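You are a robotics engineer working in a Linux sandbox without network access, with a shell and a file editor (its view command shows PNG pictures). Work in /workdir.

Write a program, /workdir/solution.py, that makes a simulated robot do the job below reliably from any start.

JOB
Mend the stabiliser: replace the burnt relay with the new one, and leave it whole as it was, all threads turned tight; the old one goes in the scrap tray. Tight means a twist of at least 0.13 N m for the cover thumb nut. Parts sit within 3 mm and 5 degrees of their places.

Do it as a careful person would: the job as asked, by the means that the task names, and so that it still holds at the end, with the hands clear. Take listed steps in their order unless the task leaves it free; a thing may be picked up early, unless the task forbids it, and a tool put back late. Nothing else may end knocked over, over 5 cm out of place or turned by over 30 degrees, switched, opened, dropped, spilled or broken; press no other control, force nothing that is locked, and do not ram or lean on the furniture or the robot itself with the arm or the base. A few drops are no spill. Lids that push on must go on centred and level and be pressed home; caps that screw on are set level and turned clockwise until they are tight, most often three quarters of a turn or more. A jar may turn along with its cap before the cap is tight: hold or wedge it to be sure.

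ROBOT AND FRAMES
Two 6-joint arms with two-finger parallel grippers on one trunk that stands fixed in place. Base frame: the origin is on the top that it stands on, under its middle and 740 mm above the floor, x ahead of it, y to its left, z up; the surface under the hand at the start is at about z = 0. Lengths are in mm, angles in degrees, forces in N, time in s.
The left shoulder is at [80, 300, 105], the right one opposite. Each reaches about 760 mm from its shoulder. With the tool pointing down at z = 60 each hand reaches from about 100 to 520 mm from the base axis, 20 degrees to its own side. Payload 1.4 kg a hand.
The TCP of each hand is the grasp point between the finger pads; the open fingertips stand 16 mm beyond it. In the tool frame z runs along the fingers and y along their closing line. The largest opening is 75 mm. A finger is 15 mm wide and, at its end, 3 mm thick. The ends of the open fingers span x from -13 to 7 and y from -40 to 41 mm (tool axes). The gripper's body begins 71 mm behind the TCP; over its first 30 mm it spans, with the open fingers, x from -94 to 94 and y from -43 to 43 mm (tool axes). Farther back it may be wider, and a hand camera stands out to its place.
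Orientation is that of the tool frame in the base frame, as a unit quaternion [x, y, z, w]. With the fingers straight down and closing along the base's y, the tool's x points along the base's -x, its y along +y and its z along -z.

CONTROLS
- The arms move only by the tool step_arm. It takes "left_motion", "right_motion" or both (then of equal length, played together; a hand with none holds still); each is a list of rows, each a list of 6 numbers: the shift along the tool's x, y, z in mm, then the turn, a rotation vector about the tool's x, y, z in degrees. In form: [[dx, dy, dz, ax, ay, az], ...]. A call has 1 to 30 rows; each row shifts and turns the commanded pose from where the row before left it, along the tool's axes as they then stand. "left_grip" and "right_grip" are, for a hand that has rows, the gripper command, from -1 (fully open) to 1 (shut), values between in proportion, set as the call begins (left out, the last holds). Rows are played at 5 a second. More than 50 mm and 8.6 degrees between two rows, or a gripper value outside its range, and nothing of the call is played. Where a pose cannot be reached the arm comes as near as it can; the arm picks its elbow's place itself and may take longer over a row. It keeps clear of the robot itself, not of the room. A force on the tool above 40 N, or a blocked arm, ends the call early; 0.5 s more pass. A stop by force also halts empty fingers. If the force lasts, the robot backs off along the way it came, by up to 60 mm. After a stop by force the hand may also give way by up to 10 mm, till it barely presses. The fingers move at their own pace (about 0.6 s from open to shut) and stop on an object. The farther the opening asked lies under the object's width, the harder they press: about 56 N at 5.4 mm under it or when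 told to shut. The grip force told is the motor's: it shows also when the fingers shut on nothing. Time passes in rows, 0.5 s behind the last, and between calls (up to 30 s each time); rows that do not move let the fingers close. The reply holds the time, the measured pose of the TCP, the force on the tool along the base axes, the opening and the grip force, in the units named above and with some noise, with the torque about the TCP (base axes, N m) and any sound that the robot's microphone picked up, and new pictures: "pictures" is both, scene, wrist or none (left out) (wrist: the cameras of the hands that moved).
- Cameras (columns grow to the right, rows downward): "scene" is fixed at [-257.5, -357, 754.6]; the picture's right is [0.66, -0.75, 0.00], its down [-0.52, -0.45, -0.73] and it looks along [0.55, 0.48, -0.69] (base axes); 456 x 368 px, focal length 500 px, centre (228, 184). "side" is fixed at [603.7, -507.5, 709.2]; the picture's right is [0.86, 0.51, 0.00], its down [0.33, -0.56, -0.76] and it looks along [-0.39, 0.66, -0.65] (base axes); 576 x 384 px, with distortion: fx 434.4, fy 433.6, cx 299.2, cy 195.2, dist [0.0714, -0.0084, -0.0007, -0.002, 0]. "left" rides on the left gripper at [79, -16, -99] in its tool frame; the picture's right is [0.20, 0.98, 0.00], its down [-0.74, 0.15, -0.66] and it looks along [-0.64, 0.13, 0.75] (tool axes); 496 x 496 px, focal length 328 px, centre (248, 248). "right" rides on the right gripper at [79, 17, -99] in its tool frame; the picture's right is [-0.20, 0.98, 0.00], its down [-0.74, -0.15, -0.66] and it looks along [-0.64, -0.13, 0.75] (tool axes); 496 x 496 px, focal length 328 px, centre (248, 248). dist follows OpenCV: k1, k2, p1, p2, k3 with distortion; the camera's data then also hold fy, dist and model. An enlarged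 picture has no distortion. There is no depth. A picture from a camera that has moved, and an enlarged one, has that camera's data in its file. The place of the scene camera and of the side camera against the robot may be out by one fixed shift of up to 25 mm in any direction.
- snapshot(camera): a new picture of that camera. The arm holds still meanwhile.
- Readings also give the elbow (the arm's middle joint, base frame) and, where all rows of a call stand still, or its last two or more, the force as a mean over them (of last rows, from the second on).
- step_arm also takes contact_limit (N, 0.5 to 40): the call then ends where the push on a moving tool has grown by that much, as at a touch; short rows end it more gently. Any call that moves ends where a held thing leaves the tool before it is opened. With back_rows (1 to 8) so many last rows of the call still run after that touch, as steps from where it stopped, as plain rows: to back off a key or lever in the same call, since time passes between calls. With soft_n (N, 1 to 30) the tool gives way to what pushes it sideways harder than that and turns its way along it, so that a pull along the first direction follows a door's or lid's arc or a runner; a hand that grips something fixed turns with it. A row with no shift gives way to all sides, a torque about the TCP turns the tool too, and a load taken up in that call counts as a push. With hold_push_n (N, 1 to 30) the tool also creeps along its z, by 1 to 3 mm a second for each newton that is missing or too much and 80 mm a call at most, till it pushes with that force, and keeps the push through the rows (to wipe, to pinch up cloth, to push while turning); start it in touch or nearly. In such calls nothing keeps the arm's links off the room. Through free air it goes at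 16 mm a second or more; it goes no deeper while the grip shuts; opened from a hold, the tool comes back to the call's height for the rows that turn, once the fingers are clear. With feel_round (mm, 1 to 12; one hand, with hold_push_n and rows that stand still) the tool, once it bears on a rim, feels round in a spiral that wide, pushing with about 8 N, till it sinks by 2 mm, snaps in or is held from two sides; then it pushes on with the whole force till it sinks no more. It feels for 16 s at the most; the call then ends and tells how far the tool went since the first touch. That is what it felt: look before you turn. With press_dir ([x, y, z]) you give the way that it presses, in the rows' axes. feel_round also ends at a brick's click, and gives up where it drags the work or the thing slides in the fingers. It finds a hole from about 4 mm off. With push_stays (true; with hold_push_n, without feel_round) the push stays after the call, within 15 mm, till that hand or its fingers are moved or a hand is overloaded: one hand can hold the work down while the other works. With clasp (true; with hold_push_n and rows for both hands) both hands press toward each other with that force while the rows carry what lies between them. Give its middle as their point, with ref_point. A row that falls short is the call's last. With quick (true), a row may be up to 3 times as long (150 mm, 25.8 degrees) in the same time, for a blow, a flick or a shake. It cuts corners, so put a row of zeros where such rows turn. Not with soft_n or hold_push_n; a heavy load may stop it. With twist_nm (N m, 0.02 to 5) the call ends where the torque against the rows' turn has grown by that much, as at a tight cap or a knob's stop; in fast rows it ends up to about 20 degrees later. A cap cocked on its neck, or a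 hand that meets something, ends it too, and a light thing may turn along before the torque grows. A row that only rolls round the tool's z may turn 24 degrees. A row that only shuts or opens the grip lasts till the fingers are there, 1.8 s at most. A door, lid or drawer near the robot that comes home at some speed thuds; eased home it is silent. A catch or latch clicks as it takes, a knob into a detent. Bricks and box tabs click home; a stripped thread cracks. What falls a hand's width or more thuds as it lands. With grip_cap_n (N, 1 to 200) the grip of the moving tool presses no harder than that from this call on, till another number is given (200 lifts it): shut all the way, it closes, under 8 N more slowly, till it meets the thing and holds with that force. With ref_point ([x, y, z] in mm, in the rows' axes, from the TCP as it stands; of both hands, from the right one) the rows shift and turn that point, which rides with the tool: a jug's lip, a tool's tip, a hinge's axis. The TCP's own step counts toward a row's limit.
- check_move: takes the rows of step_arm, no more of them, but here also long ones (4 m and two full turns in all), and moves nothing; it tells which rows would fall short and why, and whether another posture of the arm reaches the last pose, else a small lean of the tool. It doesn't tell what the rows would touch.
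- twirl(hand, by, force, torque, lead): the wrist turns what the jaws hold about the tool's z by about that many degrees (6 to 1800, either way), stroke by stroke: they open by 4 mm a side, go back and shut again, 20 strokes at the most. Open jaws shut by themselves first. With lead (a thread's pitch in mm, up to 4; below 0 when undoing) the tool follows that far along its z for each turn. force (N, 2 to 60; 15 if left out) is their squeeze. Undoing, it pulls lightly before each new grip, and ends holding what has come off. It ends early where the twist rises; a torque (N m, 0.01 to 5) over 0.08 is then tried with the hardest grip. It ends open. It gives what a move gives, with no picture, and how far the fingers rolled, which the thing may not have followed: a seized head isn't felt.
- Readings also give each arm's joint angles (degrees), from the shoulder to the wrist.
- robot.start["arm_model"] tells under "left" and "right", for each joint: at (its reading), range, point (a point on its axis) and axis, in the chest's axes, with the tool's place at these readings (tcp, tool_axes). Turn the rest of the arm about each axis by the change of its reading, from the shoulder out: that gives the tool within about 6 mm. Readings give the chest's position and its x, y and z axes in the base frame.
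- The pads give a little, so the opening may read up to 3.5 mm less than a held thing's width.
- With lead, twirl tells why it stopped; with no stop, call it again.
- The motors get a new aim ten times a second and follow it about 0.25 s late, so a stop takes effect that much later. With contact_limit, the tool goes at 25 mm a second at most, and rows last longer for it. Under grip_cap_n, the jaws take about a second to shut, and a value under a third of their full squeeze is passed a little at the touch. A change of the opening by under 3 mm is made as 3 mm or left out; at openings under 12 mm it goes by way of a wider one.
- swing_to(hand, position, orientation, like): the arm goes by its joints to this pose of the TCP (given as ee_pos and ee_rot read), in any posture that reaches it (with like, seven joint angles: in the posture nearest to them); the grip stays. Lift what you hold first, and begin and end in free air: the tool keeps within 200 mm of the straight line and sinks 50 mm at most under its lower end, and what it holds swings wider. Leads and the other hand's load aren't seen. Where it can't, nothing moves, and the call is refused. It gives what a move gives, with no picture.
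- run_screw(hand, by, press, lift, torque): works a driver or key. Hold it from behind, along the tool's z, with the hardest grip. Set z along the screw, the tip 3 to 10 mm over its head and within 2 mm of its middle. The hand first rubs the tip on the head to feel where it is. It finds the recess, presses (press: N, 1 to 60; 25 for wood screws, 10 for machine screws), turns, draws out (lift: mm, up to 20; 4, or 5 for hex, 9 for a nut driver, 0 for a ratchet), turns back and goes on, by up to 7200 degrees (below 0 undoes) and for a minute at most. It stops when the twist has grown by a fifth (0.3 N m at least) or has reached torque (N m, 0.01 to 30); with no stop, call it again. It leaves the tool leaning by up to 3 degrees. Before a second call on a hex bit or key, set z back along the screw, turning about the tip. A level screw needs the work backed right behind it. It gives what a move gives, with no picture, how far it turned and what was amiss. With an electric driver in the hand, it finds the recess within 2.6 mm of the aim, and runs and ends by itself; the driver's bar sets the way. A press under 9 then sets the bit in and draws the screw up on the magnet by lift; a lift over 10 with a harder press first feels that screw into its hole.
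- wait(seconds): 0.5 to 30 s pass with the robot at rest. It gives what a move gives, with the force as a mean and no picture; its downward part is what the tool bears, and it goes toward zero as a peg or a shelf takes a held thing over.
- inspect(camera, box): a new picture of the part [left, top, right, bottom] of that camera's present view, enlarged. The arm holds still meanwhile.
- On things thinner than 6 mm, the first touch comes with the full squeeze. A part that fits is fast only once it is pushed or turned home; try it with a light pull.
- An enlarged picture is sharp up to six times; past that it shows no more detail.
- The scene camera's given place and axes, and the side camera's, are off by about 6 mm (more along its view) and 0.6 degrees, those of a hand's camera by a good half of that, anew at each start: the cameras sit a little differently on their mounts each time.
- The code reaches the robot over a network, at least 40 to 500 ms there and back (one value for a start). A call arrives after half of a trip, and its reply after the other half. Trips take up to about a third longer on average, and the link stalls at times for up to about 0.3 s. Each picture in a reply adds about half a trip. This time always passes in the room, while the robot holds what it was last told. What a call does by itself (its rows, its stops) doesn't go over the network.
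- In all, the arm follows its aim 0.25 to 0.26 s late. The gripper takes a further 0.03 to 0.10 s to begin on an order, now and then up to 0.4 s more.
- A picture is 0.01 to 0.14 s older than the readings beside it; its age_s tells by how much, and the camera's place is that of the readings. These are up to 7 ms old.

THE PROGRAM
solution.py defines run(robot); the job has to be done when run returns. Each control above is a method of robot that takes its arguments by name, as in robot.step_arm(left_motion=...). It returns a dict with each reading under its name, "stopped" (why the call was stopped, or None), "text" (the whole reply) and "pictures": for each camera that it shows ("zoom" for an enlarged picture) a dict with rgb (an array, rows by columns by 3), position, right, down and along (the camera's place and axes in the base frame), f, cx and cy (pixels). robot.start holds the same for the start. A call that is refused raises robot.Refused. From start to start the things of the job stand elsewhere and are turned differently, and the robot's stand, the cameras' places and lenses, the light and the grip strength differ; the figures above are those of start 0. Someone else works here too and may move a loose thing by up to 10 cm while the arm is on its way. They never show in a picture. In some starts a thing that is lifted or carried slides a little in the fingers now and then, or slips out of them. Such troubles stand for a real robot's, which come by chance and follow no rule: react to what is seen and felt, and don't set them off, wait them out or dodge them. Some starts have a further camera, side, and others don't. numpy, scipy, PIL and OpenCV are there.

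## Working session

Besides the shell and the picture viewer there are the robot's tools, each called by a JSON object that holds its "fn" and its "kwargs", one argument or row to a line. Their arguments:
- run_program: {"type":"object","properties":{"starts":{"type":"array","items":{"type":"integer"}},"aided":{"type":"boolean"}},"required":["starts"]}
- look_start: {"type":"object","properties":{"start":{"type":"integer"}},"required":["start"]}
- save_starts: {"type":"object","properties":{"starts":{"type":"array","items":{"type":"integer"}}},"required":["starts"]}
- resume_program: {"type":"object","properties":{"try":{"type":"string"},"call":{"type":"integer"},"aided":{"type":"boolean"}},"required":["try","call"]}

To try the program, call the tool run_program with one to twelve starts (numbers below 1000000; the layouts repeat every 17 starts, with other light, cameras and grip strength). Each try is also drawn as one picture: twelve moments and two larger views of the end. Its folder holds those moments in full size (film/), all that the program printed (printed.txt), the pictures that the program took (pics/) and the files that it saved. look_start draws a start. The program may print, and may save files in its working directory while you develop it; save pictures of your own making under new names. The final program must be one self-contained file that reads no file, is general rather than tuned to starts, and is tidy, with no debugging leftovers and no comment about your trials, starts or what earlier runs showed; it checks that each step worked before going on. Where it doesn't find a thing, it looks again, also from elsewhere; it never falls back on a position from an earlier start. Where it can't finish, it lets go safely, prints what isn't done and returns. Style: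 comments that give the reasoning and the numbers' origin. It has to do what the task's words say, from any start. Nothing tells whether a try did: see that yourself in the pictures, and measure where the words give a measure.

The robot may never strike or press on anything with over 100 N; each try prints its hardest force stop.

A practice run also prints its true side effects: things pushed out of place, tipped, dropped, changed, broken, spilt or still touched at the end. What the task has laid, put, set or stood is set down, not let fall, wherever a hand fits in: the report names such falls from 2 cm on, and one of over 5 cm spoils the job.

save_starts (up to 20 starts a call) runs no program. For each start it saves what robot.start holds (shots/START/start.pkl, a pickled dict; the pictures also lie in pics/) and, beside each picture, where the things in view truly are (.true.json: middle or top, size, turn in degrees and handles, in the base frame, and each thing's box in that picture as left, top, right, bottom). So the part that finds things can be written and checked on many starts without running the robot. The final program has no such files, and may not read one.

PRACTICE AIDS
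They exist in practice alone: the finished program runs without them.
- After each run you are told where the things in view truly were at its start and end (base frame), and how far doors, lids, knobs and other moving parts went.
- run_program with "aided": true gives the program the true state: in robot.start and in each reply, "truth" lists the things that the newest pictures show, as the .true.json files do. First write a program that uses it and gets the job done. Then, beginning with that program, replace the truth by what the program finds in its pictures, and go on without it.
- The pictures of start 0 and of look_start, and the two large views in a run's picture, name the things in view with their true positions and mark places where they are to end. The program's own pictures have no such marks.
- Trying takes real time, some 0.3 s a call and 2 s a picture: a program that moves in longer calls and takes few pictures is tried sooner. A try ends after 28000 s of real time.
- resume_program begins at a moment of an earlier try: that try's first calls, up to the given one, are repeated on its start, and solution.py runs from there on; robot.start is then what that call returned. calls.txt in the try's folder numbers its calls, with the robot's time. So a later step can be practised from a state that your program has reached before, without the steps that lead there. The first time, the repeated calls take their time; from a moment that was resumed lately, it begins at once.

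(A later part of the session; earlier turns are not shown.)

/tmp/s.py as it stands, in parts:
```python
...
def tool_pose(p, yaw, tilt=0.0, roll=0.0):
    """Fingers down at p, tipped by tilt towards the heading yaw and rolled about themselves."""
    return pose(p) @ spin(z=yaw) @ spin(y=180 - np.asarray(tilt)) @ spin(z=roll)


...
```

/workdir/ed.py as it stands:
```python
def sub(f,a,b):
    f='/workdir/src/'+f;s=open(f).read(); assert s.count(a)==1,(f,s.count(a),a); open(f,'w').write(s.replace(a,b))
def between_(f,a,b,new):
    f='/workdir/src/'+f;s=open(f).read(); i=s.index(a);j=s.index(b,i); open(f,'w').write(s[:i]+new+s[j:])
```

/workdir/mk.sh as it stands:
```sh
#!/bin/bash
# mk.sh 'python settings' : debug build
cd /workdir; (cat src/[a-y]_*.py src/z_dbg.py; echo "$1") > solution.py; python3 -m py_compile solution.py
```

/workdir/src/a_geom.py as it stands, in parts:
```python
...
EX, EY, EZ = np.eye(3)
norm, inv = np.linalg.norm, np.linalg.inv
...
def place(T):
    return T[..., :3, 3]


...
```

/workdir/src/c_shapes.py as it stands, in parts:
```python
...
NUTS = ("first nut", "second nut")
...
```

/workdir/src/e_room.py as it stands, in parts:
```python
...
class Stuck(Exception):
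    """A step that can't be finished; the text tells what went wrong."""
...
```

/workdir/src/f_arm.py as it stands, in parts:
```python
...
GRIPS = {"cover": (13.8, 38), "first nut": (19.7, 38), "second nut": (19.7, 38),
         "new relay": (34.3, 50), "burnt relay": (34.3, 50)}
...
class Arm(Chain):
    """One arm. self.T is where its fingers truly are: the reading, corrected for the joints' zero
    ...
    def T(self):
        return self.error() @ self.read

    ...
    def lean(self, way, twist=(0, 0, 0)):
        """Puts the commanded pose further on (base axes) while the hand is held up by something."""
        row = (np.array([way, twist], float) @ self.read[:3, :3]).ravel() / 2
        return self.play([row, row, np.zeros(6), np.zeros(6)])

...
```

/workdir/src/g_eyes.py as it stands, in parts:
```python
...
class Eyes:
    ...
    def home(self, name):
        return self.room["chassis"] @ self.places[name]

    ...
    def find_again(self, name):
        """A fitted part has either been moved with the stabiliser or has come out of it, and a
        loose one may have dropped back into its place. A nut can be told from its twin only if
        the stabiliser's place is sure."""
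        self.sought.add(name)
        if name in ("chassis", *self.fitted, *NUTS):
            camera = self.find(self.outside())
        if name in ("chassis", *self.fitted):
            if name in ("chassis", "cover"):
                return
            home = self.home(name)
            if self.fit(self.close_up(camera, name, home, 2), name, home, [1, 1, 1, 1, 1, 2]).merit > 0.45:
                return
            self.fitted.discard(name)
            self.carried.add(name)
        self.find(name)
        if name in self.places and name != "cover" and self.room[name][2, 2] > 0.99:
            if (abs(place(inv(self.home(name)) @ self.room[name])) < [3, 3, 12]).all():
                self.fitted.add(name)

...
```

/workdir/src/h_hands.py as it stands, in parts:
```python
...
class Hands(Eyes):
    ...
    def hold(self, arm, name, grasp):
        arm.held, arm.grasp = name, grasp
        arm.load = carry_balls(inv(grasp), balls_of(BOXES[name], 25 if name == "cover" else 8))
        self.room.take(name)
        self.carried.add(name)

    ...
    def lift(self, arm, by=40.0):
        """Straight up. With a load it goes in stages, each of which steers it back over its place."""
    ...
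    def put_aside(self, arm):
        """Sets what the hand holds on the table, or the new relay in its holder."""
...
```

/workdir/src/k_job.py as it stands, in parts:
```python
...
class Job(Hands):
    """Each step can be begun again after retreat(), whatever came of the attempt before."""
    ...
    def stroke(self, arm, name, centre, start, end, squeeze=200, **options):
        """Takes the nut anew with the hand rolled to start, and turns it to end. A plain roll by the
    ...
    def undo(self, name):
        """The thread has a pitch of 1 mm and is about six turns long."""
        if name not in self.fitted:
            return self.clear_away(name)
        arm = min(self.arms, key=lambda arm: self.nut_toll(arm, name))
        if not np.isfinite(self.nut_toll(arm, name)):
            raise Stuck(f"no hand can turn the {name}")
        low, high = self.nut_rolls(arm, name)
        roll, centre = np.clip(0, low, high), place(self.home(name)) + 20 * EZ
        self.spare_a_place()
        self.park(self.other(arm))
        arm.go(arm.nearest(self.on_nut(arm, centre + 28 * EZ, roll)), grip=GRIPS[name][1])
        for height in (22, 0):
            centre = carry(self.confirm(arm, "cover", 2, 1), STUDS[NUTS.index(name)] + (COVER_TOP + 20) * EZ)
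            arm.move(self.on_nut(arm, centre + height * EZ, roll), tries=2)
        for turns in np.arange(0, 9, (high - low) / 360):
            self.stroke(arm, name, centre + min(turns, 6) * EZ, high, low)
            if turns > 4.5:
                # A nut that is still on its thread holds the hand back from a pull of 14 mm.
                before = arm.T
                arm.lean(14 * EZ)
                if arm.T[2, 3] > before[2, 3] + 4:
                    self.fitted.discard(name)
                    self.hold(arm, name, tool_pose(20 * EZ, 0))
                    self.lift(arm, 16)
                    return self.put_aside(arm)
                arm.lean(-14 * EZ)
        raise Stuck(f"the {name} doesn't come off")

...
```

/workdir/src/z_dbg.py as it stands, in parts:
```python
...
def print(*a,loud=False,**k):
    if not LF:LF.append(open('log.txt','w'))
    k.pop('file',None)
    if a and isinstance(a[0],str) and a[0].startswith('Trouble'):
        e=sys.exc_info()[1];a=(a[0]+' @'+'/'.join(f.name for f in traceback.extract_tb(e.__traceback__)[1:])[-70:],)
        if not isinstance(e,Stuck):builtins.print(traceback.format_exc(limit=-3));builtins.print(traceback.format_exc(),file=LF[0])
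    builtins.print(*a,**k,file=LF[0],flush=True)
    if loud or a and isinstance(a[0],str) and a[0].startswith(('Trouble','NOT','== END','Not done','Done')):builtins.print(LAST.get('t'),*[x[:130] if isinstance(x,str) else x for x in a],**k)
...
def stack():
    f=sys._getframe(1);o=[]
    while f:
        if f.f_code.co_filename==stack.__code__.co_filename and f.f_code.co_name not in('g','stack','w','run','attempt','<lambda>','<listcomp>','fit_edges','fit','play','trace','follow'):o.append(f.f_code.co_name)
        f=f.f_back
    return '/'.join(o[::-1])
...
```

View /workdir/v/a.png

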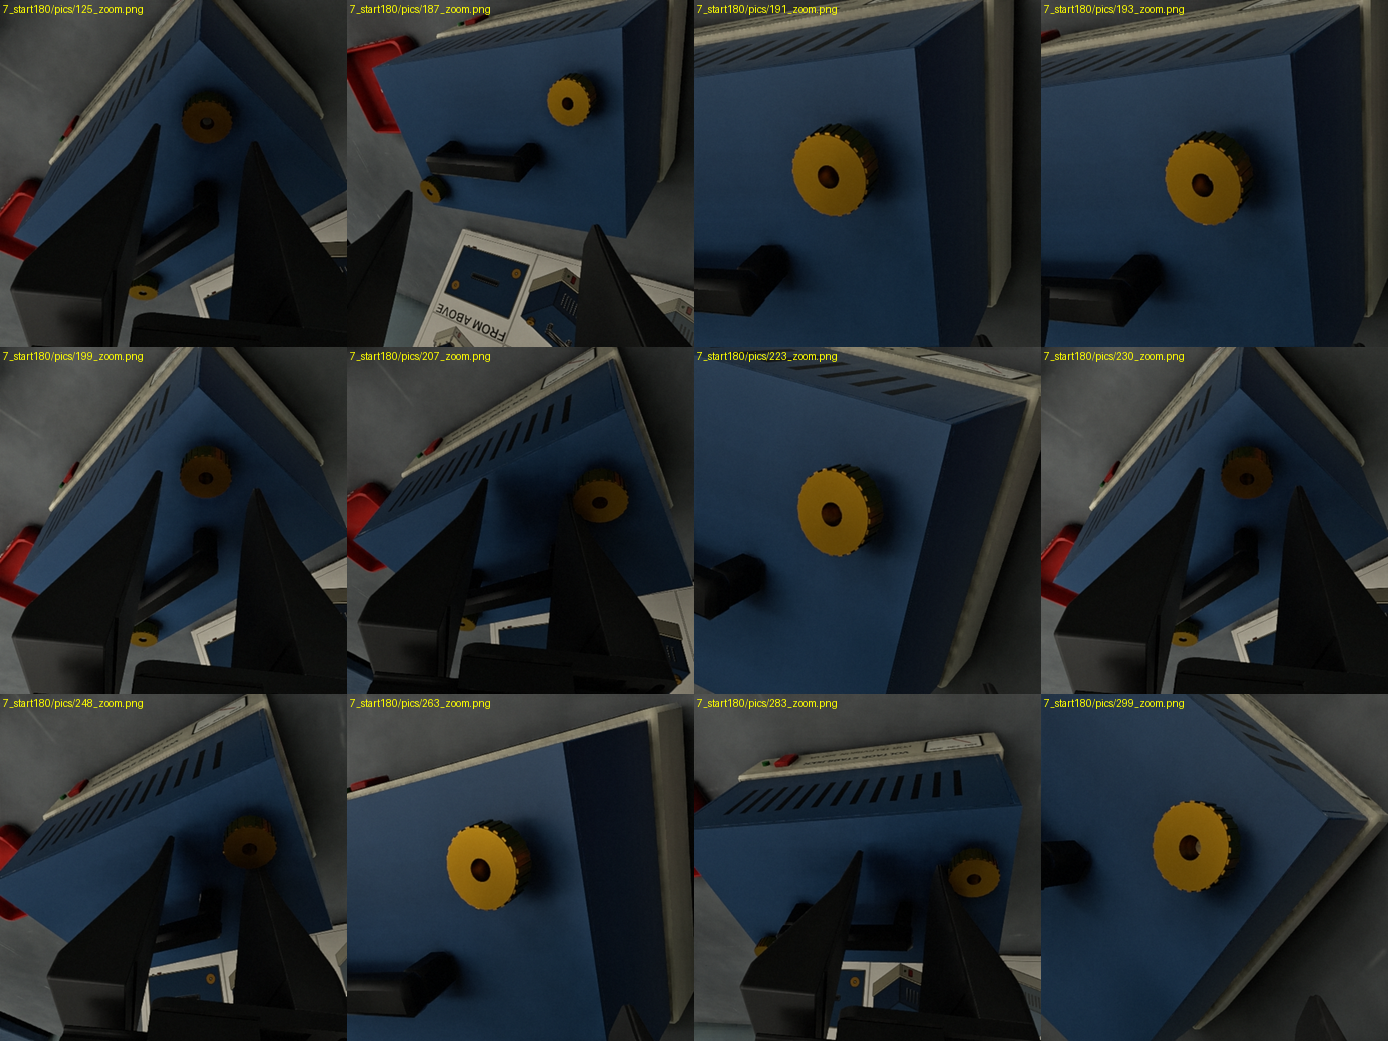

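View /workdir/v/b.png

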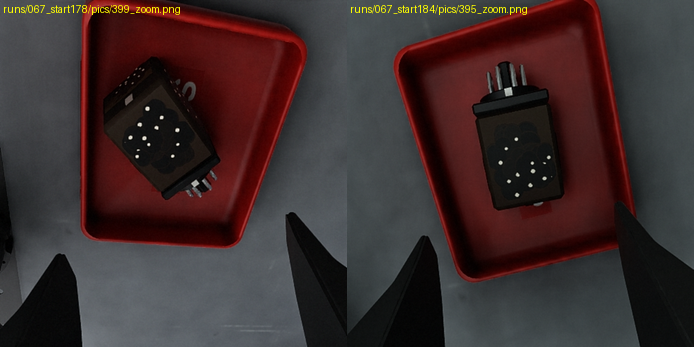

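```bash
cd /workdir && for s in 166 168 170; do sed -n '/== 2/,/== 4/p' runs/065_start$s/log.txt | grep -E "stroke|==|!" | cut -c1-150 | sed 's/np.float64//g'; done; sed -n '/== 10/,/== 11/p' runs/065_start168/log.txt | grep -v check_hold | cut -c1-170| sed 's/np.float64//g'; grep -n "lean\|stroke/sweep" runs/065_start165/steps.txt | awk '$2>1050 && $2<1150' | cut -c1-170 | tail -22
```

```text
== 2 undo the first nut call 96 t 133.3 real 130
   stroke ((116.0), (-116.0)) [-0.3 -0.3  0.8] [ 0.7 -1.   1.4] -0.08 20.5 -114 []
   stroke ((116.0), (-116.0)) [-0.5  0.4 -0.4] [ 0.3 -1.4  0.1] -0.03 20.5 -114 []
   stroke ((116.0), (-116.0)) [-0.4  0.4  0.6] [ 0.7 -2.4  2.3] -0.05 20.5 -114 []
   stroke ((116.0), (-116.0)) [-0.6  0.3  1.1] [0.1 0.1 0.4] -0.08 20.5 -114 []
   stroke ((116.0), (-116.0)) [-0.2  1.1  0.2] [ 0.7 -2.9  3.2] -0.07 19.4 -114 []
   stroke ((116.0), (-116.0)) [-0.6  0.1  0.4] [0.1 0.8 0.9] -0.1 19.4 -115 []
   stroke ((116.0), (-116.0)) [-1.5 -0.7  0.4] [0.3 0.6 1.5] -0.09 19.4 -115 []
   stroke ((116.0), (-116.0)) [ 0.   1.5 -0.6] [-0.2  0.6  0. ] -0.11 19.4 -115 []
   stroke ((116.0), (-116.0)) [-0.9 -0.3  0.7] [-0.3  0.1  2. ] -0.07 19.4 -114 []
   stroke ((116.0), (-116.0)) [0.1 1.3 0.1] [ 1.  -1.   1.1] -0.06 19.4 -114 []
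== 3 undo the second nut call 199 t 286.6 real 317
   stroke ((116.0), (-116.0)) [-2.  -0.6 -1.7] [ 2.3 -0.9  3.9] -0.07 20.5 -115 []
   stroke ((116.0), (-116.0)) [0.9 1.4 0.7] [-0.8  0.1  0.8] -0.09 20.5 -114 []
   stroke ((116.0), (-116.0)) [-0.8 -0.4  0.8] [ 1.8 -2.9  2.4] -0.07 20.5 -114 []
   stroke ((116.0), (-116.0)) [-0.9  0.3  0.7] [ 3.7 -5.7  3.8] -0.08 19.8 -115 []
   stroke ((116.0), (-116.0)) [0.1 0.9 0.1] [ 2.7 -5.1  2.8] -0.03 19.4 -115 []
   stroke ((116.0), (-116.0)) [ 0.2  0.5 -0.1] [ 2.5 -4.3  1.4] -0.06 19.4 -114 []
   stroke ((116.0), (-116.0)) [-0.3  0.8  0.7] [0.  0.1 3.3] -0.07 19.4 -114 []
   stroke ((116.0), (-116.0)) [-0.5 -0.1  0.5] [ 0.  -1.5  0.9] -0.08 19.4 -115 []
   stroke ((116.0), (-116.0)) [-0.6 -0.4 -0.7] [ 0.5 -2.3  0.6] -0.06 19.4 -114 []
   stroke ((116.0), (-116.0)) [-0.8  1.1  0.5] [ 3.6 -3.6  2.7] -0.03 19.4 -114 []
   ! 393.0  thud undo/put_aside/leave/set_down/carry_over/go
== 4 take the cover off call 292 t 447.7 real 514
== 2 undo the first nut call 110 t 171.9 real 162
   stroke ((116.0), (-116.0)) [0.6 0.5 1.3] [ 3.  -0.2  3.5] -0.04 20.2 -114 []
   stroke ((116.0), (-116.0)) [0.5 0.6 1.1] [ 1.8 -1.7  2.9] -0.07 20.5 -114 []
   stroke ((116.0), (-116.0)) [1.4 1.2 0.3] [-0.6  1.3  0.4] -0.07 20.7 -114 []
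   stroke ((116.0), (-116.0)) [0.8 0.8 0.6] [ 2.7 -1.9  2.9] -0.04 20.7 -115 []
   stroke ((116.0), (-116.0)) [0.7 0.9 0.8] [ 3.1 -2.3  1.7] -0.1 20.2 -114 []
   stroke ((116.0), (-116.0)) [0.6 0.6 0.1] [ 3.7 -1.5  4.3] -0.05 19.3 -114 []
   stroke ((116.0), (-116.0)) [ 1.1  1.  -0.1] [ 2.2 -1.8  0.7] -0.07 19.3 -115 []
   stroke ((116.0), (-116.0)) [1.  1.2 0.4] [-0.1  0.2  1.1] -0.08 19.3 -114 []
   stroke ((116.0), (-116.0)) [ 0.5  0.4 -0.3] [ 2.9 -1.   2.7] -0.06 19.3 -114 []
   stroke ((116.0), (-116.0)) [1.9 2.  0.2] [ 1.3 -1.4  0.1] -0.03 19.3 -114 []
== 3 undo the second nut call 172 t 291.2 real 310
   stroke ((116.0), (-116.0)) [-2.  -0.1 -1.6] [-1.3  1.   2.5] -0.07 19.3 -114 []
   stroke ((116.0), (-116.0)) [-1.3  0.   1.8] [3.7 1.8 1.5] -0.08 19.3 -115 []
   stroke ((116.0), (-116.0)) [ 0.8 -0.5  0.9] [3.1 2.9 3.9] -0.07 19.4 -114 []
   stroke ((116.0), (-116.0)) [-0.6  0.2  0.1] [3.7 3.2 2. ] -0.05 19.4 -114 []
   stroke ((116.0), (-116.0)) [ 2.  -1.4  0.3] [1.5 0.8 0.9] -0.1 19.4 -115 []
   stroke ((116.0), (-116.0)) [-0.1 -0.4 -0.2] [3.9 4.  2.1] -0.06 19.4 -115 []
   stroke ((116.0), (-116.0)) [ 0.9 -0.6 -0.4] [4.1 2.3 2.2] -0.06 19.4 -114 []
   stroke ((116.0), (-116.0)) [ 0.8 -1.   1.5] [2.5 3.7 1. ] -0.09 19.4 -115 []
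   stroke ((116.0), (-116.0)) [-0.8 -0.2  0.5] [3.  1.7 1.9] -0.09 19.4 -115 []
   stroke ((116.0), (-116.0)) [-1.2  0.4  0.6] [1.5 0.9 1.8] -0.02 19.4 -114 []
== 4 take the cover off call 246 t 425.6 real 482
== 2 undo the first nut call 105 t 162.4 real 152
   stroke ((116.0), (-116.0)) [-1.  -1.5 -0.1] [ 0.7 -3.6  2. ] -0.1 20.4 -115 []
   stroke ((116.0), (-116.0)) [-0.4 -0.1 -0.3] [ 1.4 -1.8  0.8] -0.08 20.6 -115 []
   stroke ((116.0), (-116.0)) [-0.2  0.2  0.5] [ 4.2 -3.6  3. ] -0.06 20.7 -114 []
   stroke ((116.0), (-116.0)) [-0.8 -0.3  0. ] [ 0.3 -0.8  1.7] -0.08 20.7 -114 []
   stroke ((116.0), (-116.0)) [-0.5 -0.6  0.2] [ 0.8 -1.2  0.5] -0.05 20.2 -114 []
   stroke ((116.0), (-116.0)) [-0.6 -0.1 -0.1] [ 2.9 -2.1  2.4] -0.11 19.5 -115 []
   stroke ((116.0), (-116.0)) [-0.6 -0.3 -0.1] [ 4.  -5.3  2.5] -0.08 19.3 -115 []
   stroke ((116.0), (-116.0)) [-0.4  0.6 -0.3] [ 2.  -3.4  2.4] -0.04 19.3 -115 []
   stroke ((116.0), (-116.0)) [-0.8  0.3 -1.1] [ 3.6 -1.4  3.4] -0.06 19.3 -115 []
   stroke ((116.0), (-116.0)) [0.6 1.  0.1] [ 2.1 -1.4  1.9] -0.05 19.5 -115 []
== 3 undo the second nut call 171 t 284.3 real 303
   stroke ((112.0), (-116.0)) [ 2.2 -0.7 -0. ] [2.5 3.8 1.8] -0.08 19.5 -115 []
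   stroke ((112.0), (-116.0)) [ 1.1 -0.  -0. ] [2.3 2.1 3. ] -0.03 19.3 -115 []
   stroke ((112.0), (-116.0)) [ 1.9 -0.5  0.5] [2.2 2.1 1.5] -0.02 19.5 -115 []
   stroke ((112.0), (-116.0)) [ 1.1 -0.3  0.5] [3.8 5.3 3.1] -0.08 19.3 -115 []
   stroke ((112.0), (-116.0)) [0.3 0.4 0.6] [0.5 0.6 1.9] -0.05 19.3 -114 []
   stroke ((112.0), (-116.0)) [1.4 0.  0.8] [3.5 2.5 3.1] -0.05 19.5 -115 []
   stroke ((112.0), (-116.0)) [ 1.2 -0.6  0.8] [3.3 4.9 2.7] -0.08 19.3 -115 []
   stroke ((112.0), (-116.0)) [ 1.6 -0.4  0.4] [2.2 3.  2.8] -0.06 19.5 -114 []
   stroke ((112.0), (-116.0)) [ 1.1 -0.3  0.4] [ 1.2  1.2 -0.5] -0.05 19.3 -115 []
   stroke ((112.0), (-116.0)) [ 1.6 -0.1  0.6] [2.6 2.5 2.4] -0.05 19.5 -115 []
== 4 take the cover off call 232 t 401.8 real 447
== 10 tighten the first nut call 524 t 830.6 real 1011
  move first nut left b0 [-0.  0. 19.] None
   [616] screw_on/fetch/pick/confirm first nut 1.0 80 [ 1.1  0.3  0.  -0.   0.1  0. ]
   lower screw_on/fetch/pick (1.5, 6) [0.1 0.1 0.1] [-0.2  0.4 -0.4] [-0.3 -0.7  2. ]
   [617] screw_on/fetch/pick/confirm first nut 1.0 78 [-0.4 -0.4  0.4  0.   0.1 -0. ]
   [620] screw_on/insert/confirm cover 0.83 121 [-0.1  0.4 -0.3 -0.  -0.1  0. ]
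   [623] screw_on/insert/confirm cover 0.85 107 [ 1.7  0.7 -0.3  0.1 -0.2  0.2]
   lower screw_on/insert (8, 5, 11) [-0.1 -0.2  0.1] [-0.9 -0.1  7.4] [ 2.8 -2.1  1.8]
   stroke ((-116.0), (116.0), 30) [-0.9 -0.3 -1.1] [ 0.2 -0.1 -0.6] 0.1 20.3 114 []
   stroke ((-116.0), (116.0), 30) [-1.7 -0.4 -0.8] [ 0.5 -1.6 -0.1] 0.07 19.6 114 []
   stroke ((-116.0), (116.0), 30) [-1.4 -0.3 -1.3] [ 1.5 -3.4  3.6] 0.09 19.6 115 []
   stroke ((-116.0), (116.0), 30) [-2.3 -0.7 -1.1] [ 2.1 -3.2  1.4] 0.01 19.4 115 []
   stroke ((-116.0), (116.0), 30) [-1.9 -0.7 -1.7] [ 2.6 -3.7  2.7] 0.06 19.6 114 []
   stroke ((-116.0), (116.0), 30) [-2.3 -0.8 -0.9] [ 1.8 -1.4  1.5] 0.08 19.6 115 []
   stroke ((-116.0), (116.0), 30) [-1.6 -0.6 -0.7] [-0.9  0.6  0.9] 0.08 19.6 114 []
   stroke ((-116.0), (116.0), 30) [-1.9 -0.5  0.2] [-0.5 -0.8  0.6] 0.06 19.6 114 []
   stroke ((-116.0), (116.0), 30) [-1.9 -0.7 -0.3] [ 0.9 -2.2  3. ] 0.07 19.6 114 []
   ! 968.3 stopped in row 10 (left hand): the torque grew by the amount asked; the commanded pose is now the measured one  screw_on/stroke/sweep
   stroke ((-116.0), (116.0), 30) [-0.5 -2.2 -1.3] [-1.3  3.9 -0.2] -0.39 19.6 22 []
   stroke ((-60.0), (-60.0)) [-0.1 -0.2  1.8] [-2.5  2.1  0.2] 0.06 19.6 -60 []
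  tight True 0.07 0.36 19.6 1
   [624] screw_on/confirm cover 0.86 126 [-1.2 -0.1 -0.2 -0.  -0.1 -0.2]
   [625] screw_on first nut 0.93 80 [-0.9 -0.6  0.5  0.1  0.6 -0. ]
== 11 tighten the second nut call 603 t 978.2 real 1192
596:754 1062.1 screw_on/undo/stroke/sweep l n7 p[219.6, 83.8, 139.6] f[0.3, 0.2, 0.2] o38.0 q[  62   -3    0  104   79   90 -105] | left joints allow a turn about the too
598:756 1066.2 screw_on/undo/stroke/sweep l n12 p[219.8, 84.0, 141.0] f[2.7, -0.4, 0.6] o20.3 q[ 44  -3   0 104  79  90 103] | left joints allow a turn about the tool's z
599:757 1069.5 screw_on/undo/stroke/sweep l n12 p[219.5, 85.8, 141.2] f[1.5, -3.1, 1.4] o38.2 q[  62   -3    0  104   80   90 -101] | left joints allow a turn about the t
601:759 1073.6 screw_on/undo/stroke/sweep l n12 p[220.5, 84.8, 142.8] f[2.7, -1.4, 3.0] o20.1 q[ 44  -4   0 104  79  90 102] | left joints allow a turn about the tool's z
602:760 1076.9 screw_on/undo/stroke/sweep l n12 p[219.6, 85.5, 142.5] f[1.9, -3.3, 2.5] o38.1 q[  62   -3    0  104   80   89 -101] | left joints allow a turn about the t
605:763 1082.0 screw_on/undo/stroke/sweep l n12 p[219.9, 84.4, 142.6] f[2.6, 0.3, 1.1] o20.1 q[ 44  -4   0 104  79  90 103] | left joints allow a turn about the tool's z 
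606:764 1085.2 screw_on/undo/stroke/sweep l n12 p[218.5, 85.7, 142.9] f[1.8, -2.8, 2.7] o38.1 q[  62   -3    0  103   80   89 -101] | left joints allow a turn about the t
609:767 1090.2 screw_on/undo/stroke/sweep l n12 p[220.4, 84.3, 143.1] f[3.2, -0.5, 1.7] o20.1 q[ 44  -3   0 103  80  90 102] | left joints allow a turn about the tool's z
610:768 1093.4 screw_on/undo/stroke/sweep l n12 p[221.4, 84.4, 143.3] f[1.5, -3.5, 3.0] o38.1 q[  62   -2    0  103   80   90 -101] | left joints allow a turn about the t
612:770 1097.5 screw_on/undo/stroke/sweep l n12 p[219.8, 84.4, 143.4] f[2.1, -1.8, 1.9] o20.1 q[ 44  -4   0 104  80  90 103] | left joints allow a turn about the tool's z
613:771 1100.8 screw_on/undo/stroke/sweep l n12 p[218.3, 84.7, 143.5] f[1.4, -3.0, 2.2] o38.1 q[  63   -3    0  103   80   90 -101] | left joints allow a turn about the t
616:774 1105.7 screw_on/undo/stroke/sweep l n12 p[220.0, 84.9, 144.4] f[3.3, -1.7, 4.0] o20.1 q[ 44  -3   0 103  80  90 102] | left joints allow a turn about the tool's z
617:775 1109.0 screw_on/undo/stroke/sweep l n12 p[220.2, 85.8, 144.9] f[2.2, -2.1, 1.1] o38.1 q[  62   -3    0  103   81   89 -101] | left joints allow a turn about the t
620:778 1114.2 screw_on/undo/stroke/sweep l n12 p[220.0, 84.0, 144.9] f[3.3, -1.7, 1.8] o20.1 q[ 45  -3   0 103  80  90 103] | left joints allow a turn about the tool's z
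621:779 1117.4 screw_on/undo/stroke/sweep l n12 p[219.9, 84.0, 145.6] f[1.6, -3.3, 2.5] o38.1 q[  62   -3    0  102   81   89 -101] | left joints allow a turn about the t
624:782 1122.6 screw_on/undo/stroke/sweep l n12 p[220.4, 84.9, 145.9] f[2.8, -1.6, 1.8] o20.1 q[ 44  -3   0 103  80  90 103] | left joints allow a turn about the tool's z
625:783 1124.0 screw_on/undo/lean l n4 p[218.9, 86.2, 152.7] f[0.9, -0.3, -2.4] o20.2 q[ 44  -3   0 102  83  90 106] | left joints allow a turn about the tool's z of: [24
640:799 1141.9 screw_on/undo/put_aside/leave/set_down/lower/lean l n4 p[250.3, 349.3, 16.9] f[-0.8, 1.7, 7.4] o20.0 q[-27  -9   0 138  52  90  74] | left joints allow a t
```

```bash
cd /workdir && cat > /tmp/e.py <<'EOF'
exec(open('/workdir/ed.py').read())
sub('k_job.py','''        for turns in np.arange(0, 9, (high - low) / 360):
            self.stroke(arm, name, centre + min(turns, 6) * EZ, high, low)
            if turns > 4.5:
                # A nut that is still on its thread holds the hand back from a pull of 14 mm.
                before = arm.T
                arm.lean(14 * EZ)
                if arm.T[2, 3] > before[2, 3] + 4:
                    self.fitted.discard(name)
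                    self.hold(arm, name, tool_pose(20 * EZ, 0))
                    self.lift(arm, 16)
                    return self.put_aside(arm)
                arm.lean(-14 * EZ)
''','''        # A nut that has been handled may be anywhere on its thread. If it has dropped on the very
        # end, turning it back would jam it; so such a nut is tried with a pull before each stroke.
        handled = name in self.carried
        self.carried.add(name)
        rise = 4.0 * handled
        for start, end in [(roll, roll)] * handled + [(high, low)] * int(9 * 360 / (high - low)):
            self.stroke(arm, name, centre + rise * EZ, start, end)
            if rise >= 4:
                # A nut that is still on its thread holds the hand back from a pull of 14 mm.
                before = arm.T
                arm.lean(14 * EZ)
                if arm.T[2, 3] > before[2, 3] + 4:
                    self.fitted.discard(name)
                    self.hold(arm, name, tool_pose((14 + rise) * EZ, 0))
                    self.lift(arm, 16)
                    return self.put_aside(arm)
                arm.lean(-14 * EZ)
            rise = min(rise + (start - end) / 360, 6)
''')
EOF
python3 /tmp/e.py; grep -n "carried" src/*.py; cat > /tmp/set.py <<'EOF'
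STOP=4
DONE=set()
_p2=Arm.play
def play(s,rows,grip=None,**o):
    st=stack()
    if s.held in NUTS and 'undo/lift' in st and s.held not in DONE:
        name=s.held;DONE.add(name);s.held=None;_p2(s,np.zeros((3,6)),GRIPS[name][1]);_p2(s,rows);_p2(s,[[0,0,-12,0,0,0]]*2);s.held=name
        print('DROP',name,st[-40:],loud=True)
        return _p2(s,np.zeros((3,6)),0)
    return _p2(s,rows,grip,**o)
Arm.play=play
EOF
./mk.sh "$(cat /tmp/set.py)"
```

```text
src/g_eyes.py:34:        self.fitted, self.carried, self.lost, self.sought = set(self.places), set(), set(), set()
src/g_eyes.py:190:        last holds poses near which a thing that was carried may also have come to lean."""
src/g_eyes.py:204:        if len(last) and name in self.carried - self.fitted:
src/g_eyes.py:295:            self.carried.add(name)
src/h_hands.py:49:        self.carried.add(name)
src/k_job.py:69:        handled = name in self.carried
src/k_job.py:70:        self.carried.add(name)
```

{"fn": "run_program", "kwargs": {
  "starts": [180,165,181,178],
  "aided": true
}}

```text
start 180: the program ran to its end; ended at 519 s after 312 calls; force stops 0; side effects: none; picture: runs/068_start180/film.png
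truly, at the start (base frame, mm): stabiliser cover middle [203.0, 60.0, 99.0], turned -90.0 degrees; new relay middle [263.0, 338.0, 18.0], turned 153.0 degrees; cover thumb nut middle [239.0, -12.0, 129.0], turned -90.0 degrees; cover thumb nut middle [167.0, 132.0, 129.0], turned -90.0 degrees; scrap top [188.0, -170.0, 4.0], turned -90.0 degrees; relay holder middle [173.0, 260.0, 10.0], turned -90.0 degrees; leaflet middle [515.0, 53.0, 133.0], turned -93.0 degrees; scrap tray middle [188.0, -170.0, 13.0], turned -90.0 degrees; voltage stabiliser middle [203.0, 60.0, 67.0], turned -90.0 degrees
truly, at the end (base frame, mm): stabiliser cover middle [203.0, 60.0, 99.0], turned -90.0 degrees; new relay middle [263.0, 338.0, 18.0], turned 153.0 degrees; cover thumb nut middle [348.0, -252.0, 7.0], turned 8.0 degrees; cover thumb nut middle [399.0, 399.0, 10.0], turned 130.0 degrees; scrap top [188.0, -170.0, 4.0], turned -90.0 degrees; scrap tray middle [188.0, -170.0, 13.0], turned -90.0 degrees; relay holder middle [173.0, 260.0, 10.0], turned -90.0 degrees; leaflet middle [515.0, 53.0, 133.0], turned -93.0 degrees; voltage stabiliser middle [203.0, 60.0, 67.0], turned -90.0 degrees
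261.4 DROP first nut undo/lift/move
263.0 Trouble: the first nut slipped out of the fingers. @<lambda>/undo/lift/move/follow/trace/play/play/play
439.3 DROP second nut undo/lift/move
440.8 Trouble: the second nut slipped out of the fingers. @<lambda>/undo/lift/move/follow/trace/play/play/play
517.1 == END call 312 t 517.1 real 566

start 165: the program ran to its end; ended at 475 s after 304 calls; force stops 0; side effects: none; picture: runs/068_start165/film.png
truly, at the start (base frame, mm): stabiliser cover middle [253.0, 10.0, 99.0], turned -90.0 degrees; new relay middle [104.0, 117.0, 18.0], turned 0.0 degrees; cover thumb nut middle [289.0, -62.0, 129.0], turned -90.0 degrees; cover thumb nut middle [217.0, 82.0, 129.0], turned -90.0 degrees; scrap top [238.0, -220.0, 4.0], turned -90.0 degrees; scrap tray middle [238.0, -220.0, 13.0], turned -90.0 degrees; relay holder middle [223.0, 210.0, 10.0], turned -90.0 degrees; leaflet middle [572.0, 52.0, 133.0], turned -71.0 degrees; voltage stabiliser middle [253.0, 10.0, 67.0], turned -90.0 degrees
truly, at the end (base frame, mm): stabiliser cover middle [253.0, 10.0, 99.0], turned -90.0 degrees; new relay middle [104.0, 117.0, 18.0], turned 0.0 degrees; cover thumb nut middle [400.0, -151.0, 10.0], turned -29.0 degrees; cover thumb nut middle [301.0, 353.0, 7.0], turned -176.0 degrees; scrap top [238.0, -220.0, 4.0], turned -90.0 degrees; scrap tray middle [238.0, -220.0, 13.0], turned -90.0 degrees; voltage stabiliser middle [253.0, 10.0, 67.0], turned -90.0 degrees; leaflet middle [572.0, 52.0, 133.0], turned -71.0 degrees; relay holder middle [223.0, 210.0, 10.0], turned -90.0 degrees
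238.9 DROP first nut undo/lift/move
240.5 Trouble: the first nut slipped out of the fingers. @<lambda>/undo/lift/move/follow/trace/play/play/play
404.4 DROP second nut undo/lift/move
405.9 Trouble: the second nut slipped out of the fingers. @<lambda>/undo/lift/move/follow/trace/play/play/play
473.7 == END call 304 t 473.7 real 553

start 181: the program ran to its end; ended at 561 s after 306 calls; force stops 0; side effects: none; picture: runs/068_start181/film.png
truly, at the start (base frame, mm): stabiliser cover middle [253.0, -90.0, 99.0], turned -90.0 degrees; new relay middle [109.0, 83.0, 18.0], turned 164.0 degrees; cover thumb nut middle [289.0, -162.0, 129.0], turned -90.0 degrees; cover thumb nut middle [217.0, -18.0, 129.0], turned -90.0 degrees; scrap top [238.0, -320.0, 4.0], turned -90.0 degrees; scrap tray middle [238.0, -320.0, 13.0], turned -90.0 degrees; voltage stabiliser middle [253.0, -90.0, 67.0], turned -90.0 degrees; relay holder middle [223.0, 110.0, 10.0], turned -90.0 degrees; leaflet middle [580.0, -45.0, 133.0], turned -87.0 degrees
truly, at the end (base frame, mm): stabiliser cover middle [253.0, -90.0, 99.0], turned -90.0 degrees; new relay middle [109.0, 83.0, 18.0], turned 164.0 degrees; cover thumb nut middle [203.0, -496.0, 7.0], turned 21.0 degrees; cover thumb nut middle [476.0, -41.0, 10.0], turned 162.0 degrees; scrap top [238.0, -320.0, 4.0], turned -90.0 degrees; scrap tray middle [238.0, -320.0, 13.0], turned -90.0 degrees; relay holder middle [223.0, 110.0, 10.0], turned -90.0 degrees; voltage stabiliser middle [253.0, -90.0, 67.0], turned -90.0 degrees
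283.9 DROP first nut undo/lift/move
285.7 Trouble: the first nut slipped out of the fingers. @<lambda>/undo/lift/move/follow/trace/play/play/play
344.5 Trouble: the first nut slipped out of the fingers. @o/put_aside/leave/w/set_down/carry_over/go/follow/trace/play/play/play
487.0 DROP second nut undo/lift/move
488.7 Trouble: the second nut slipped out of the fingers. @<lambda>/undo/lift/move/follow/trace/play/play/play
559.4 == END call 306 t 559.4 real 618

start 178: the program ran to its end; ended at 531 s after 312 calls; force stops 0; side effects: none; picture: runs/068_start178/film.png
truly, at the start (base frame, mm): stabiliser cover middle [203.0, 10.0, 99.0], turned -90.0 degrees; new relay middle [329.0, -51.0, 18.0], turned -89.0 degrees; cover thumb nut middle [239.0, -62.0, 129.0], turned -90.0 degrees; cover thumb nut middle [167.0, 82.0, 129.0], turned -90.0 degrees; scrap top [188.0, -220.0, 4.0], turned -90.0 degrees; scrap tray middle [188.0, -220.0, 13.0], turned -90.0 degrees; relay holder middle [173.0, 210.0, 10.0], turned -90.0 degrees; leaflet middle [531.0, 65.0, 133.0], turned -94.0 degrees; voltage stabiliser middle [203.0, 10.0, 67.0], turned -90.0 degrees
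truly, at the end (base frame, mm): stabiliser cover middle [203.0, 10.0, 99.0], turned -90.0 degrees; new relay middle [329.0, -51.0, 18.0], turned -89.0 degrees; cover thumb nut middle [398.0, -248.0, 7.0], turned -47.0 degrees; cover thumb nut middle [248.0, 351.0, 7.0], turned -25.0 degrees; scrap top [188.0, -220.0, 4.0], turned -90.0 degrees; scrap tray middle [188.0, -220.0, 13.0], turned -90.0 degrees; relay holder middle [173.0, 210.0, 10.0], turned -90.0 degrees; leaflet middle [531.0, 65.0, 133.0], turned -94.0 degrees; voltage stabiliser middle [203.0, 10.0, 67.0], turned -90.0 degrees
271.7 DROP first nut undo/lift/move
273.3 Trouble: the first nut slipped out of the fingers. @<lambda>/undo/lift/move/follow/trace/play/play/play
456.0 DROP second nut undo/lift/move
457.6 Trouble: the second nut slipped out of the fingers. @<lambda>/undo/lift/move/follow/trace/play/play/play
529.4 == END call 312 t 529.4 real 589
```

```bash
cd /workdir && for s in 180 165 181; do sed -n '/== 2/,$p' runs/068_start$s/log.txt | grep -v -E "stroke \(np.float64\(1|confirm cover|identify scene" | cut -c1-170 | sed 's/np.float64//g'; echo; done
```

```text
== 2 undo the first nut call 95 t 152.3 real 146
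DROP first nut undo/lift/move
Trouble: the first nut slipped out of the fingers. @<lambda>/undo/lift/move/follow/trace/play/play/play
  found cover 279.3 [202.1  59.9  83.8] 0 truth ([203.0, 60.0, 99.0], -90.0, 0)
   [214] recover/find_again/find/study first nut 0.98 68 [-0.4 -1.8  0.7 -0.3  0.2  0. ]
   [229] identify left first nut [153.4 137.1 122. ] 0.93 68 [153.7 138.9 133.2] 90
   [230] recover/find_again/find/study/confirm first nut 0.92 68 [-0.5 -1.9  0.8 -0.7  0.1  0. ]
  found first nut 283.1 [153.7 139.1 133.2] 150 truth 
  move first nut left b70 [ 9.9  0.  12.1] None
   [231] undo/clear_away/fetch/pick/confirm first nut 0.95 76 [-0.  -0.2  0.2 -0.8 -0.   0. ]
   lower undo/clear_away/fetch/pick (1.5, 6) [ 0.1  0.  -0. ] [ 0.1 -0.   1.2] [ 1.5 -0.6  2.2]
   [232] undo/clear_away/fetch/pick/confirm first nut 0.88 78 [-0.3  0.4 -0.4 -0.1 -0.   0. ]
   [233] y/put_aside/leave/set_down/carry_over/check_hold first nut 0.92 50 [-0.1  0.2 -0.6 -0.  -1.  -0. ]
   [234] y/put_aside/leave/set_down/carry_over/check_hold first nut 0.92 50 [-0.1  0.2 -0.7 -0.  -1.6 -0.1]
   lower _away/put_aside/leave/set_down (-5, 4, 3) [-0.1  0.  -0.1] [-0.6  0.1 -0.4] [0.  1.  4.9]
  set down [404.9 404.1  11.2] 90
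   [235] undo/clear_away/put_aside/leave/examine/study first nut 0.89 75 [-0.2  0.8  0.1 -0.7 -0.2 -0. ]
   [250] identify left first nut [399.4 400.1   0. ] 0.89 76 [398.5 400.4  11.2] 90
   [251] clear_away/put_aside/leave/examine/study/confirm first nut 0.89 76 [ 0.1  0.2 -0.2  1.   0.1  0. ]
== 3 undo the second nut call 199 t 325.3 real 353
DROP second nut undo/lift/move
Trouble: the second nut slipped out of the fingers. @<lambda>/undo/lift/move/follow/trace/play/play/play
  found cover 458.9 [202.   59.7  83.8] 0 truth ([203.0, 60.0, 99.0], -90.0, 0)
   [297] recover/find_again/find/study second nut 0.75 79 [-3.  -0.7  1.2  0.4 -0.1 -0.2]
   [471] identify right second nut [242.7  -7.6 122. ] 1.0 79 [239.6  -7.7 128.7] 2
   [472] recover/find_again/find/study/confirm second nut 0.73 79 [-0.1 -0.3  1.   0.2 -0.1 -0. ]
  found second nut 471.0 [239.5  -8.  128.7] 8 truth 
  move second nut right b10 [-1.8  0.  18.8] None
   [473] undo/clear_away/fetch/pick/confirm second nut 0.72 80 [-0.6 -2.8  1.  -0.1 -0.1 -0. ]
   lower undo/clear_away/fetch/pick (1.5, 6) [0.2 0.2 0.1] [-0.6 -0.4  0.4] [3.7 3.6 2.5]
   [474] undo/clear_away/fetch/pick/confirm second nut 0.75 75 [ 1.9 -0.2  1.9 -0.  -0.2 -0. ]
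   [475] y/put_aside/leave/set_down/carry_over/check_hold second nut 0.86 46 [-0.3 -0.7  0.4 -0.2 -1.  -0.1]
   [476] y/put_aside/leave/set_down/carry_over/check_hold second nut 1.0 45 [-4.9  0.   4.2 -0.  -0.2  0. ]
   lower _away/put_aside/leave/set_down (-5, 4, 3) [-0.   0.1  0.2] [-0.3 -0.2  1.3] [0.5 0.4 5.5]
  set down [ 348.7 -251.1    1.9] 15
   [477] undo/clear_away/put_aside/leave/examine/study second nut 0.7 81 [-3.3 -0.9 -0.8  0.1 -0.1 -0.4]
   [492] identify right second nut [ 349.7 -250.2    0. ] 0.99 84 [ 348.8 -252.4    6.4] 0
   [493] clear_away/put_aside/leave/examine/study/confirm second nut 1.0 84 [ 0.1 -0.  -0.3 -0.1  0.1  0.7]
== END call 312 t 517.1 real 566

== 2 undo the first nut call 96 t 139.0 real 138
DROP first nut undo/lift/move
Trouble: the first nut slipped out of the fingers. @<lambda>/undo/lift/move/follow/trace/play/play/play
  found cover 256.1 [252.7  10.3  83.8] 0 truth ([253.0, 10.0, 99.0], -90.0, 0)
   [214] recover/find_again/find/study first nut 0.94 69 [-0.3 -1.6 -0.3 -0.8  0.2 -0. ]
   [229] identify left first nut [216.   96.1 122. ] 0.96 69 [217.   97.2 133.2] 90
   [230] recover/find_again/find/study/confirm first nut 0.97 69 [-0.2  0.  -0.  -0.   0.1  0. ]
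  found first nut 259.2 [217.   97.2 133.2] 151 truth 
  move first nut left b60 [ 9.1  0.  13.8] None
   [231] undo/clear_away/fetch/pick/confirm first nut 0.91 79 [-0.7 -1.1  0.9 -0.1  0.   0. ]
   lower undo/clear_away/fetch/pick (1.5, 6) [ 0.3 -0.1  0.2] [-0.5 -0.2 -0.6] [ 1.7 -1.9  1.3]
   [232] undo/clear_away/fetch/pick/confirm first nut 0.71 80 [ 0.4  1.4 -0.8  0.2 -0.1 -0. ]
   [233] y/put_aside/leave/set_down/carry_over/check_hold first nut 0.18 53 [-0.1  0.1  0.1  0.  -0.  -0. ]
   [234] y/put_aside/leave/set_down/carry_over/check_hold first nut 1.0 52 [ 2.2  0.3 -1.  -0.   0.  -0.1]
   lower _away/put_aside/leave/set_down (-5, 4, 3) [ 0.7  0.4 -0.2] [ 0.4 -1.2 -0.1] [-2.2 -1.1  4.4]
  set down [299.4 353.2   3.7] 30
   [235] undo/clear_away/put_aside/leave/examine/study first nut 0.43 77 [ 4.5 -0.6 -2.8  0.9 -0.   1.5]
   [250] identify left first nut [300.5 348.6   0. ] 0.96 82 [300.5 353.5   6.4] 0
   [251] clear_away/put_aside/leave/examine/study/confirm first nut 0.95 82 [-0.1 -0.  -0.1  0.  -0.1  0.2]
== 3 undo the second nut call 197 t 298.9 real 344
DROP second nut undo/lift/move
Trouble: the second nut slipped out of the fingers. @<lambda>/undo/lift/move/follow/trace/play/play/play
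  found cover 422.5 [252.3  10.2  83.8] 0 truth ([253.0, 10.0, 99.0], -90.0, 0)
   [456] recover/find_again/find/study second nut 0.91 72 [-0.2 -1.7  0.4 -0.7  0.1  0. ]
   [471] identify right second nut [276.6 -67.4 122. ] 0.92 72 [274.9 -67.8 133.2] 90
   [472] recover/find_again/find/study/confirm second nut 0.92 72 [-0.2  0.1 -0.2  0.1  0.   0. ]
  found second nut 436.2 [274.9 -67.7 133.2] -89 truth 
  move second nut right b70 [12.7  0.  13.1] None
   [473] undo/clear_away/fetch/pick/confirm second nut 0.95 76 [-0.4 -1.2  1.8  0.8 -0.2  0. ]
   lower undo/clear_away/fetch/pick (1.5, 6) [-0.3  0.1 -0. ] [ 0.5 -0.2  0.4] [0.2 1.2 2.8]
   [474] undo/clear_away/fetch/pick/confirm second nut 0.91 78 [-1.2 -0.6 -0.2  0.2 -0.   0. ]
   [475] y/put_aside/leave/set_down/carry_over/check_hold second nut 0.31 50 [ 0.3  0.1 -0.2 -0.  -0.1 -0. ]
   [476] y/put_aside/leave/set_down/carry_over/check_hold second nut 0.92 49 [ 1.1 -0.2 -1.7  0.1 -2.   0.1]
   lower _away/put_aside/leave/set_down (-5, 4, 3) [0.2 0.  0.1] [ 0.3 -0.7 -1.9] [0.6 0.9 5.1]
  set down [ 403.2 -144.4   11.2] 90
   [477] undo/clear_away/put_aside/leave/examine/study second nut 0.89 75 [-0.4  0.4  0.6  1.9 -0.3  0. ]
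   [492] identify right second nut [ 400.3 -150.7    0. ] 0.91 75 [ 399.7 -151.2   11.2] 90
   [493] clear_away/put_aside/leave/examine/study/confirm second nut 0.91 75 [ 0.2 -0.   0.  -0.2  0.2  0. ]
== END call 304 t 473.7 real 553

== 2 undo the first nut call 97 t 164.4 real 156
DROP first nut undo/lift/move
Trouble: the first nut slipped out of the fingers. @<lambda>/undo/lift/move/follow/trace/play/play/play
  found cover 306.0 [252.4 -89.8  83.8] 0 truth ([253.0, -90.0, 99.0], -90.0, 0)
   [204] recover/find_again/find/study first nut 0.56 81 [-4.4  6.2  0.6  0.1  0.1  0.8]
   [378] identify right first nut [221.3 -21.  122. ] 0.93 80 [217.1 -14.8 128.6] 1
   [379] recover/find_again/find/study/confirm first nut 0.77 80 [-0.  -0.5  1.2  0.2 -0.1  0.2]
  found first nut 310.5 [217.  -15.3 128.6] -3 truth 
   stroke ((0.0), (0.0)) [ 0.6  1.1 -0.7] [-1.2 -0.6 -0.3] -0.03 20.6 0 []
   ! 344.5 stopped in row 5 (right hand): the held thing left the tool; the commanded pose is now the measured one thud undo/put_aside/leave/set_down/carry_over/go
Trouble: the first nut slipped out of the fingers. @o/put_aside/leave/w/set_down/carry_over/go/follow/trace/play/play/play
  found cover 359.7 [252.5 -90.   83.8] 0 truth ([253.0, -90.0, 99.0], -90.0, 0)
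   [584] recover/find_again/find/study first nut 0.65 84 [ 0.2 -3.6 -0.6 -1.9  0.3 -1.7]
   [758] identify right first nut [473.  -41.1   0. ] 0.95 63 [474.9 -43.3   9.8] 48
   [759] recover/find_again/find/study/confirm first nut 1.0 81 [ 0.  -1.2  0.3 -4.3  0.6 -3.9]
  found first nut 370.5 [475.2 -43.9   9.8] 31 truth 
== 3 undo the second nut call 204 t 370.5 real 416
DROP second nut undo/lift/move
Trouble: the second nut slipped out of the fingers. @<lambda>/undo/lift/move/follow/trace/play/play/play
  found cover 506.8 [252.7 -89.8  83.8] 1 truth ([253.0, -90.0, 99.0], -90.0, 0)
   [964] recover/find_again/find/study second nut 0.99 72 [-0.4  0.2  3.4  0.5 -0.5  0.1]
   [979] identify right second nut [ 282.1 -170.5  122. ] 0.93 71 [ 280.9 -173.5  133.2] 90
   [980] recover/find_again/find/study/confirm second nut 0.97 72 [-0.3  0.4  3.3  1.  -0.6  0.1]
  found second nut 514.3 [ 280.8 -173.6  133.5] -117 truth 
  move second nut right b60 [ 9.1  0.  13.8] None
   [981] undo/clear_away/fetch/pick/confirm second nut 0.96 80 [-0.9 -1.1 -1.3  0.8  0.1 -0. ]
   lower undo/clear_away/fetch/pick (1.5, 6) [-0.1  0.2 -0.3] [-0.6  0.2  0.7] [2.9 0.1 1.5]
   [982] undo/clear_away/fetch/pick/confirm second nut 0.84 80 [-1.   0.1 -0.9 -0.2  0.  -0. ]
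   [983] y/put_aside/leave/set_down/carry_over/check_hold second nut 0.98 49 [ 0.2  0.  -0.4 -0.  -0.  -0. ]
   [984] y/put_aside/leave/set_down/carry_over/check_hold second nut 1.0 50 [-1.1 -0.2 -2.2 -0.   2.1  0. ]
   lower _away/put_aside/leave/set_down (-5, 4, 3) [ 0.6 -0.6 -0.4] [-1.6 -1.5  0.4] [-0.2  0.7  3.3]
  set down [ 202.5 -497.9    3.7] 30
   [985] undo/clear_away/put_aside/leave/examine/study second nut 0.25 78 [ 6.8 -3.7 -4.1  0.3 -0.1  0.4]
   [1000] identify right second nut [ 198.3 -501.6    0. ] 0.98 81 [ 204.4 -498.7    6.5] 0
   [1001] clear_away/put_aside/leave/examine/study/confirm second nut 0.99 81 [-0.1  0.1 -0.3  0.   0.1 -0.8]
== END call 306 t 559.4 real 618
```

```bash
cd /workdir && cat > /tmp/e.py <<'EOF'
exec(open('/workdir/ed.py').read())
sub('g_eyes.py','''            if (abs(place(inv(self.home(name)) @ self.room[name])) < [3, 3, 12]).all():
''','''            # A nut that is upright within 9 mm of its stud can only be on it.
            off = place(inv(self.home(name)) @ self.room[name])
            if norm(off[:2]) < (9 if name in NUTS else 4) and abs(off[2]) < 12:
''')
EOF
python3 /tmp/e.py; grep "== END" runs/068_start181/log.txt; ./mk.sh "RESUME=('068_start181',4)"
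```

```text
== END call 306 t 559.4 real 618
```

{"fn": "resume_program", "kwargs": {
  "try": "068_start181",
  "call": 306,
  "aided": true
}}

```text
start 181: the program ran to its end; ended at 1372 s after 472 calls; force stops 0; side effects: none; picture: runs/069_start181/film.png
truly, at the start (base frame, mm): stabiliser cover middle [253.0, -90.0, 99.0], turned -90.0 degrees; new relay middle [109.0, 83.0, 18.0], turned 164.0 degrees; cover thumb nut middle [289.0, -162.0, 129.0], turned -90.0 degrees; cover thumb nut middle [217.0, -18.0, 129.0], turned -90.0 degrees; scrap top [238.0, -320.0, 4.0], turned -90.0 degrees; scrap tray middle [238.0, -320.0, 13.0], turned -90.0 degrees; voltage stabiliser middle [253.0, -90.0, 67.0], turned -90.0 degrees; relay holder middle [223.0, 110.0, 10.0], turned -90.0 degrees; leaflet middle [580.0, -45.0, 133.0], turned -87.0 degrees
truly, at the end (base frame, mm): stabiliser cover middle [254.0, -91.0, 99.0], turned -90.0 degrees; new relay middle [241.0, -136.0, 81.0], turned -91.0 degrees; cover thumb nut middle [289.0, -162.0, 128.0], turned -148.0 degrees; cover thumb nut middle [217.0, -18.0, 128.0], turned -124.0 degrees; burnt relay middle [241.0, -313.0, 22.0], turned -123.0 degrees; scrap top [238.0, -320.0, 4.0], turned -90.0 degrees; scrap tray middle [238.0, -320.0, 13.0], turned -90.0 degrees; voltage stabiliser middle [253.0, -90.0, 67.0], turned -90.0 degrees; relay holder middle [225.0, 111.0, 10.0], turned -90.0 degrees
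1372.3 == END call 778 t 1372.3 real 1048
```

```bash
cd /workdir && cat > /tmp/set.py <<'EOF'
DONE=set();CNT={}
_p2=Arm.play
def play(s,rows,grip=None,**o):
    st=stack()
    for where in ('undo/lift','screw_on/insert/lower'):
      if s.held in NUTS and where in st and (s.held,where) not in DONE and (s.held==NUTS[0] or where=='undo/lift'):
        name=s.held;DONE.add((name,where));s.held=None;_p2(s,np.zeros((4,6)),GRIPS[name][1]);_p2(s,[[0,0,-12,0,0,0]]*3+[[0]*6]*2);s.held=name
        print('DROP',name,st[-40:],loud=True)
        return _p2(s,np.zeros((3,6)),0)
    return _p2(s,rows,grip,**o)
Arm.play=play
_sk=Job.stroke
def stroke(s,arm,name,*a,**k):
    key=(name,'screw' if a[1]<a[2] else 'undo');CNT[key]=CNT.get(key,0)+1
    if name==NUTS[1] and CNT[key]==(4 if key[1]=='screw' else 5):raise Stuck('INJECTED '+key[1])
    return _sk(s,arm,name,*a,**k)
Job.stroke=stroke
EOF
./mk.sh "$(cat /tmp/set.py)"
```

```text
(no output)
```

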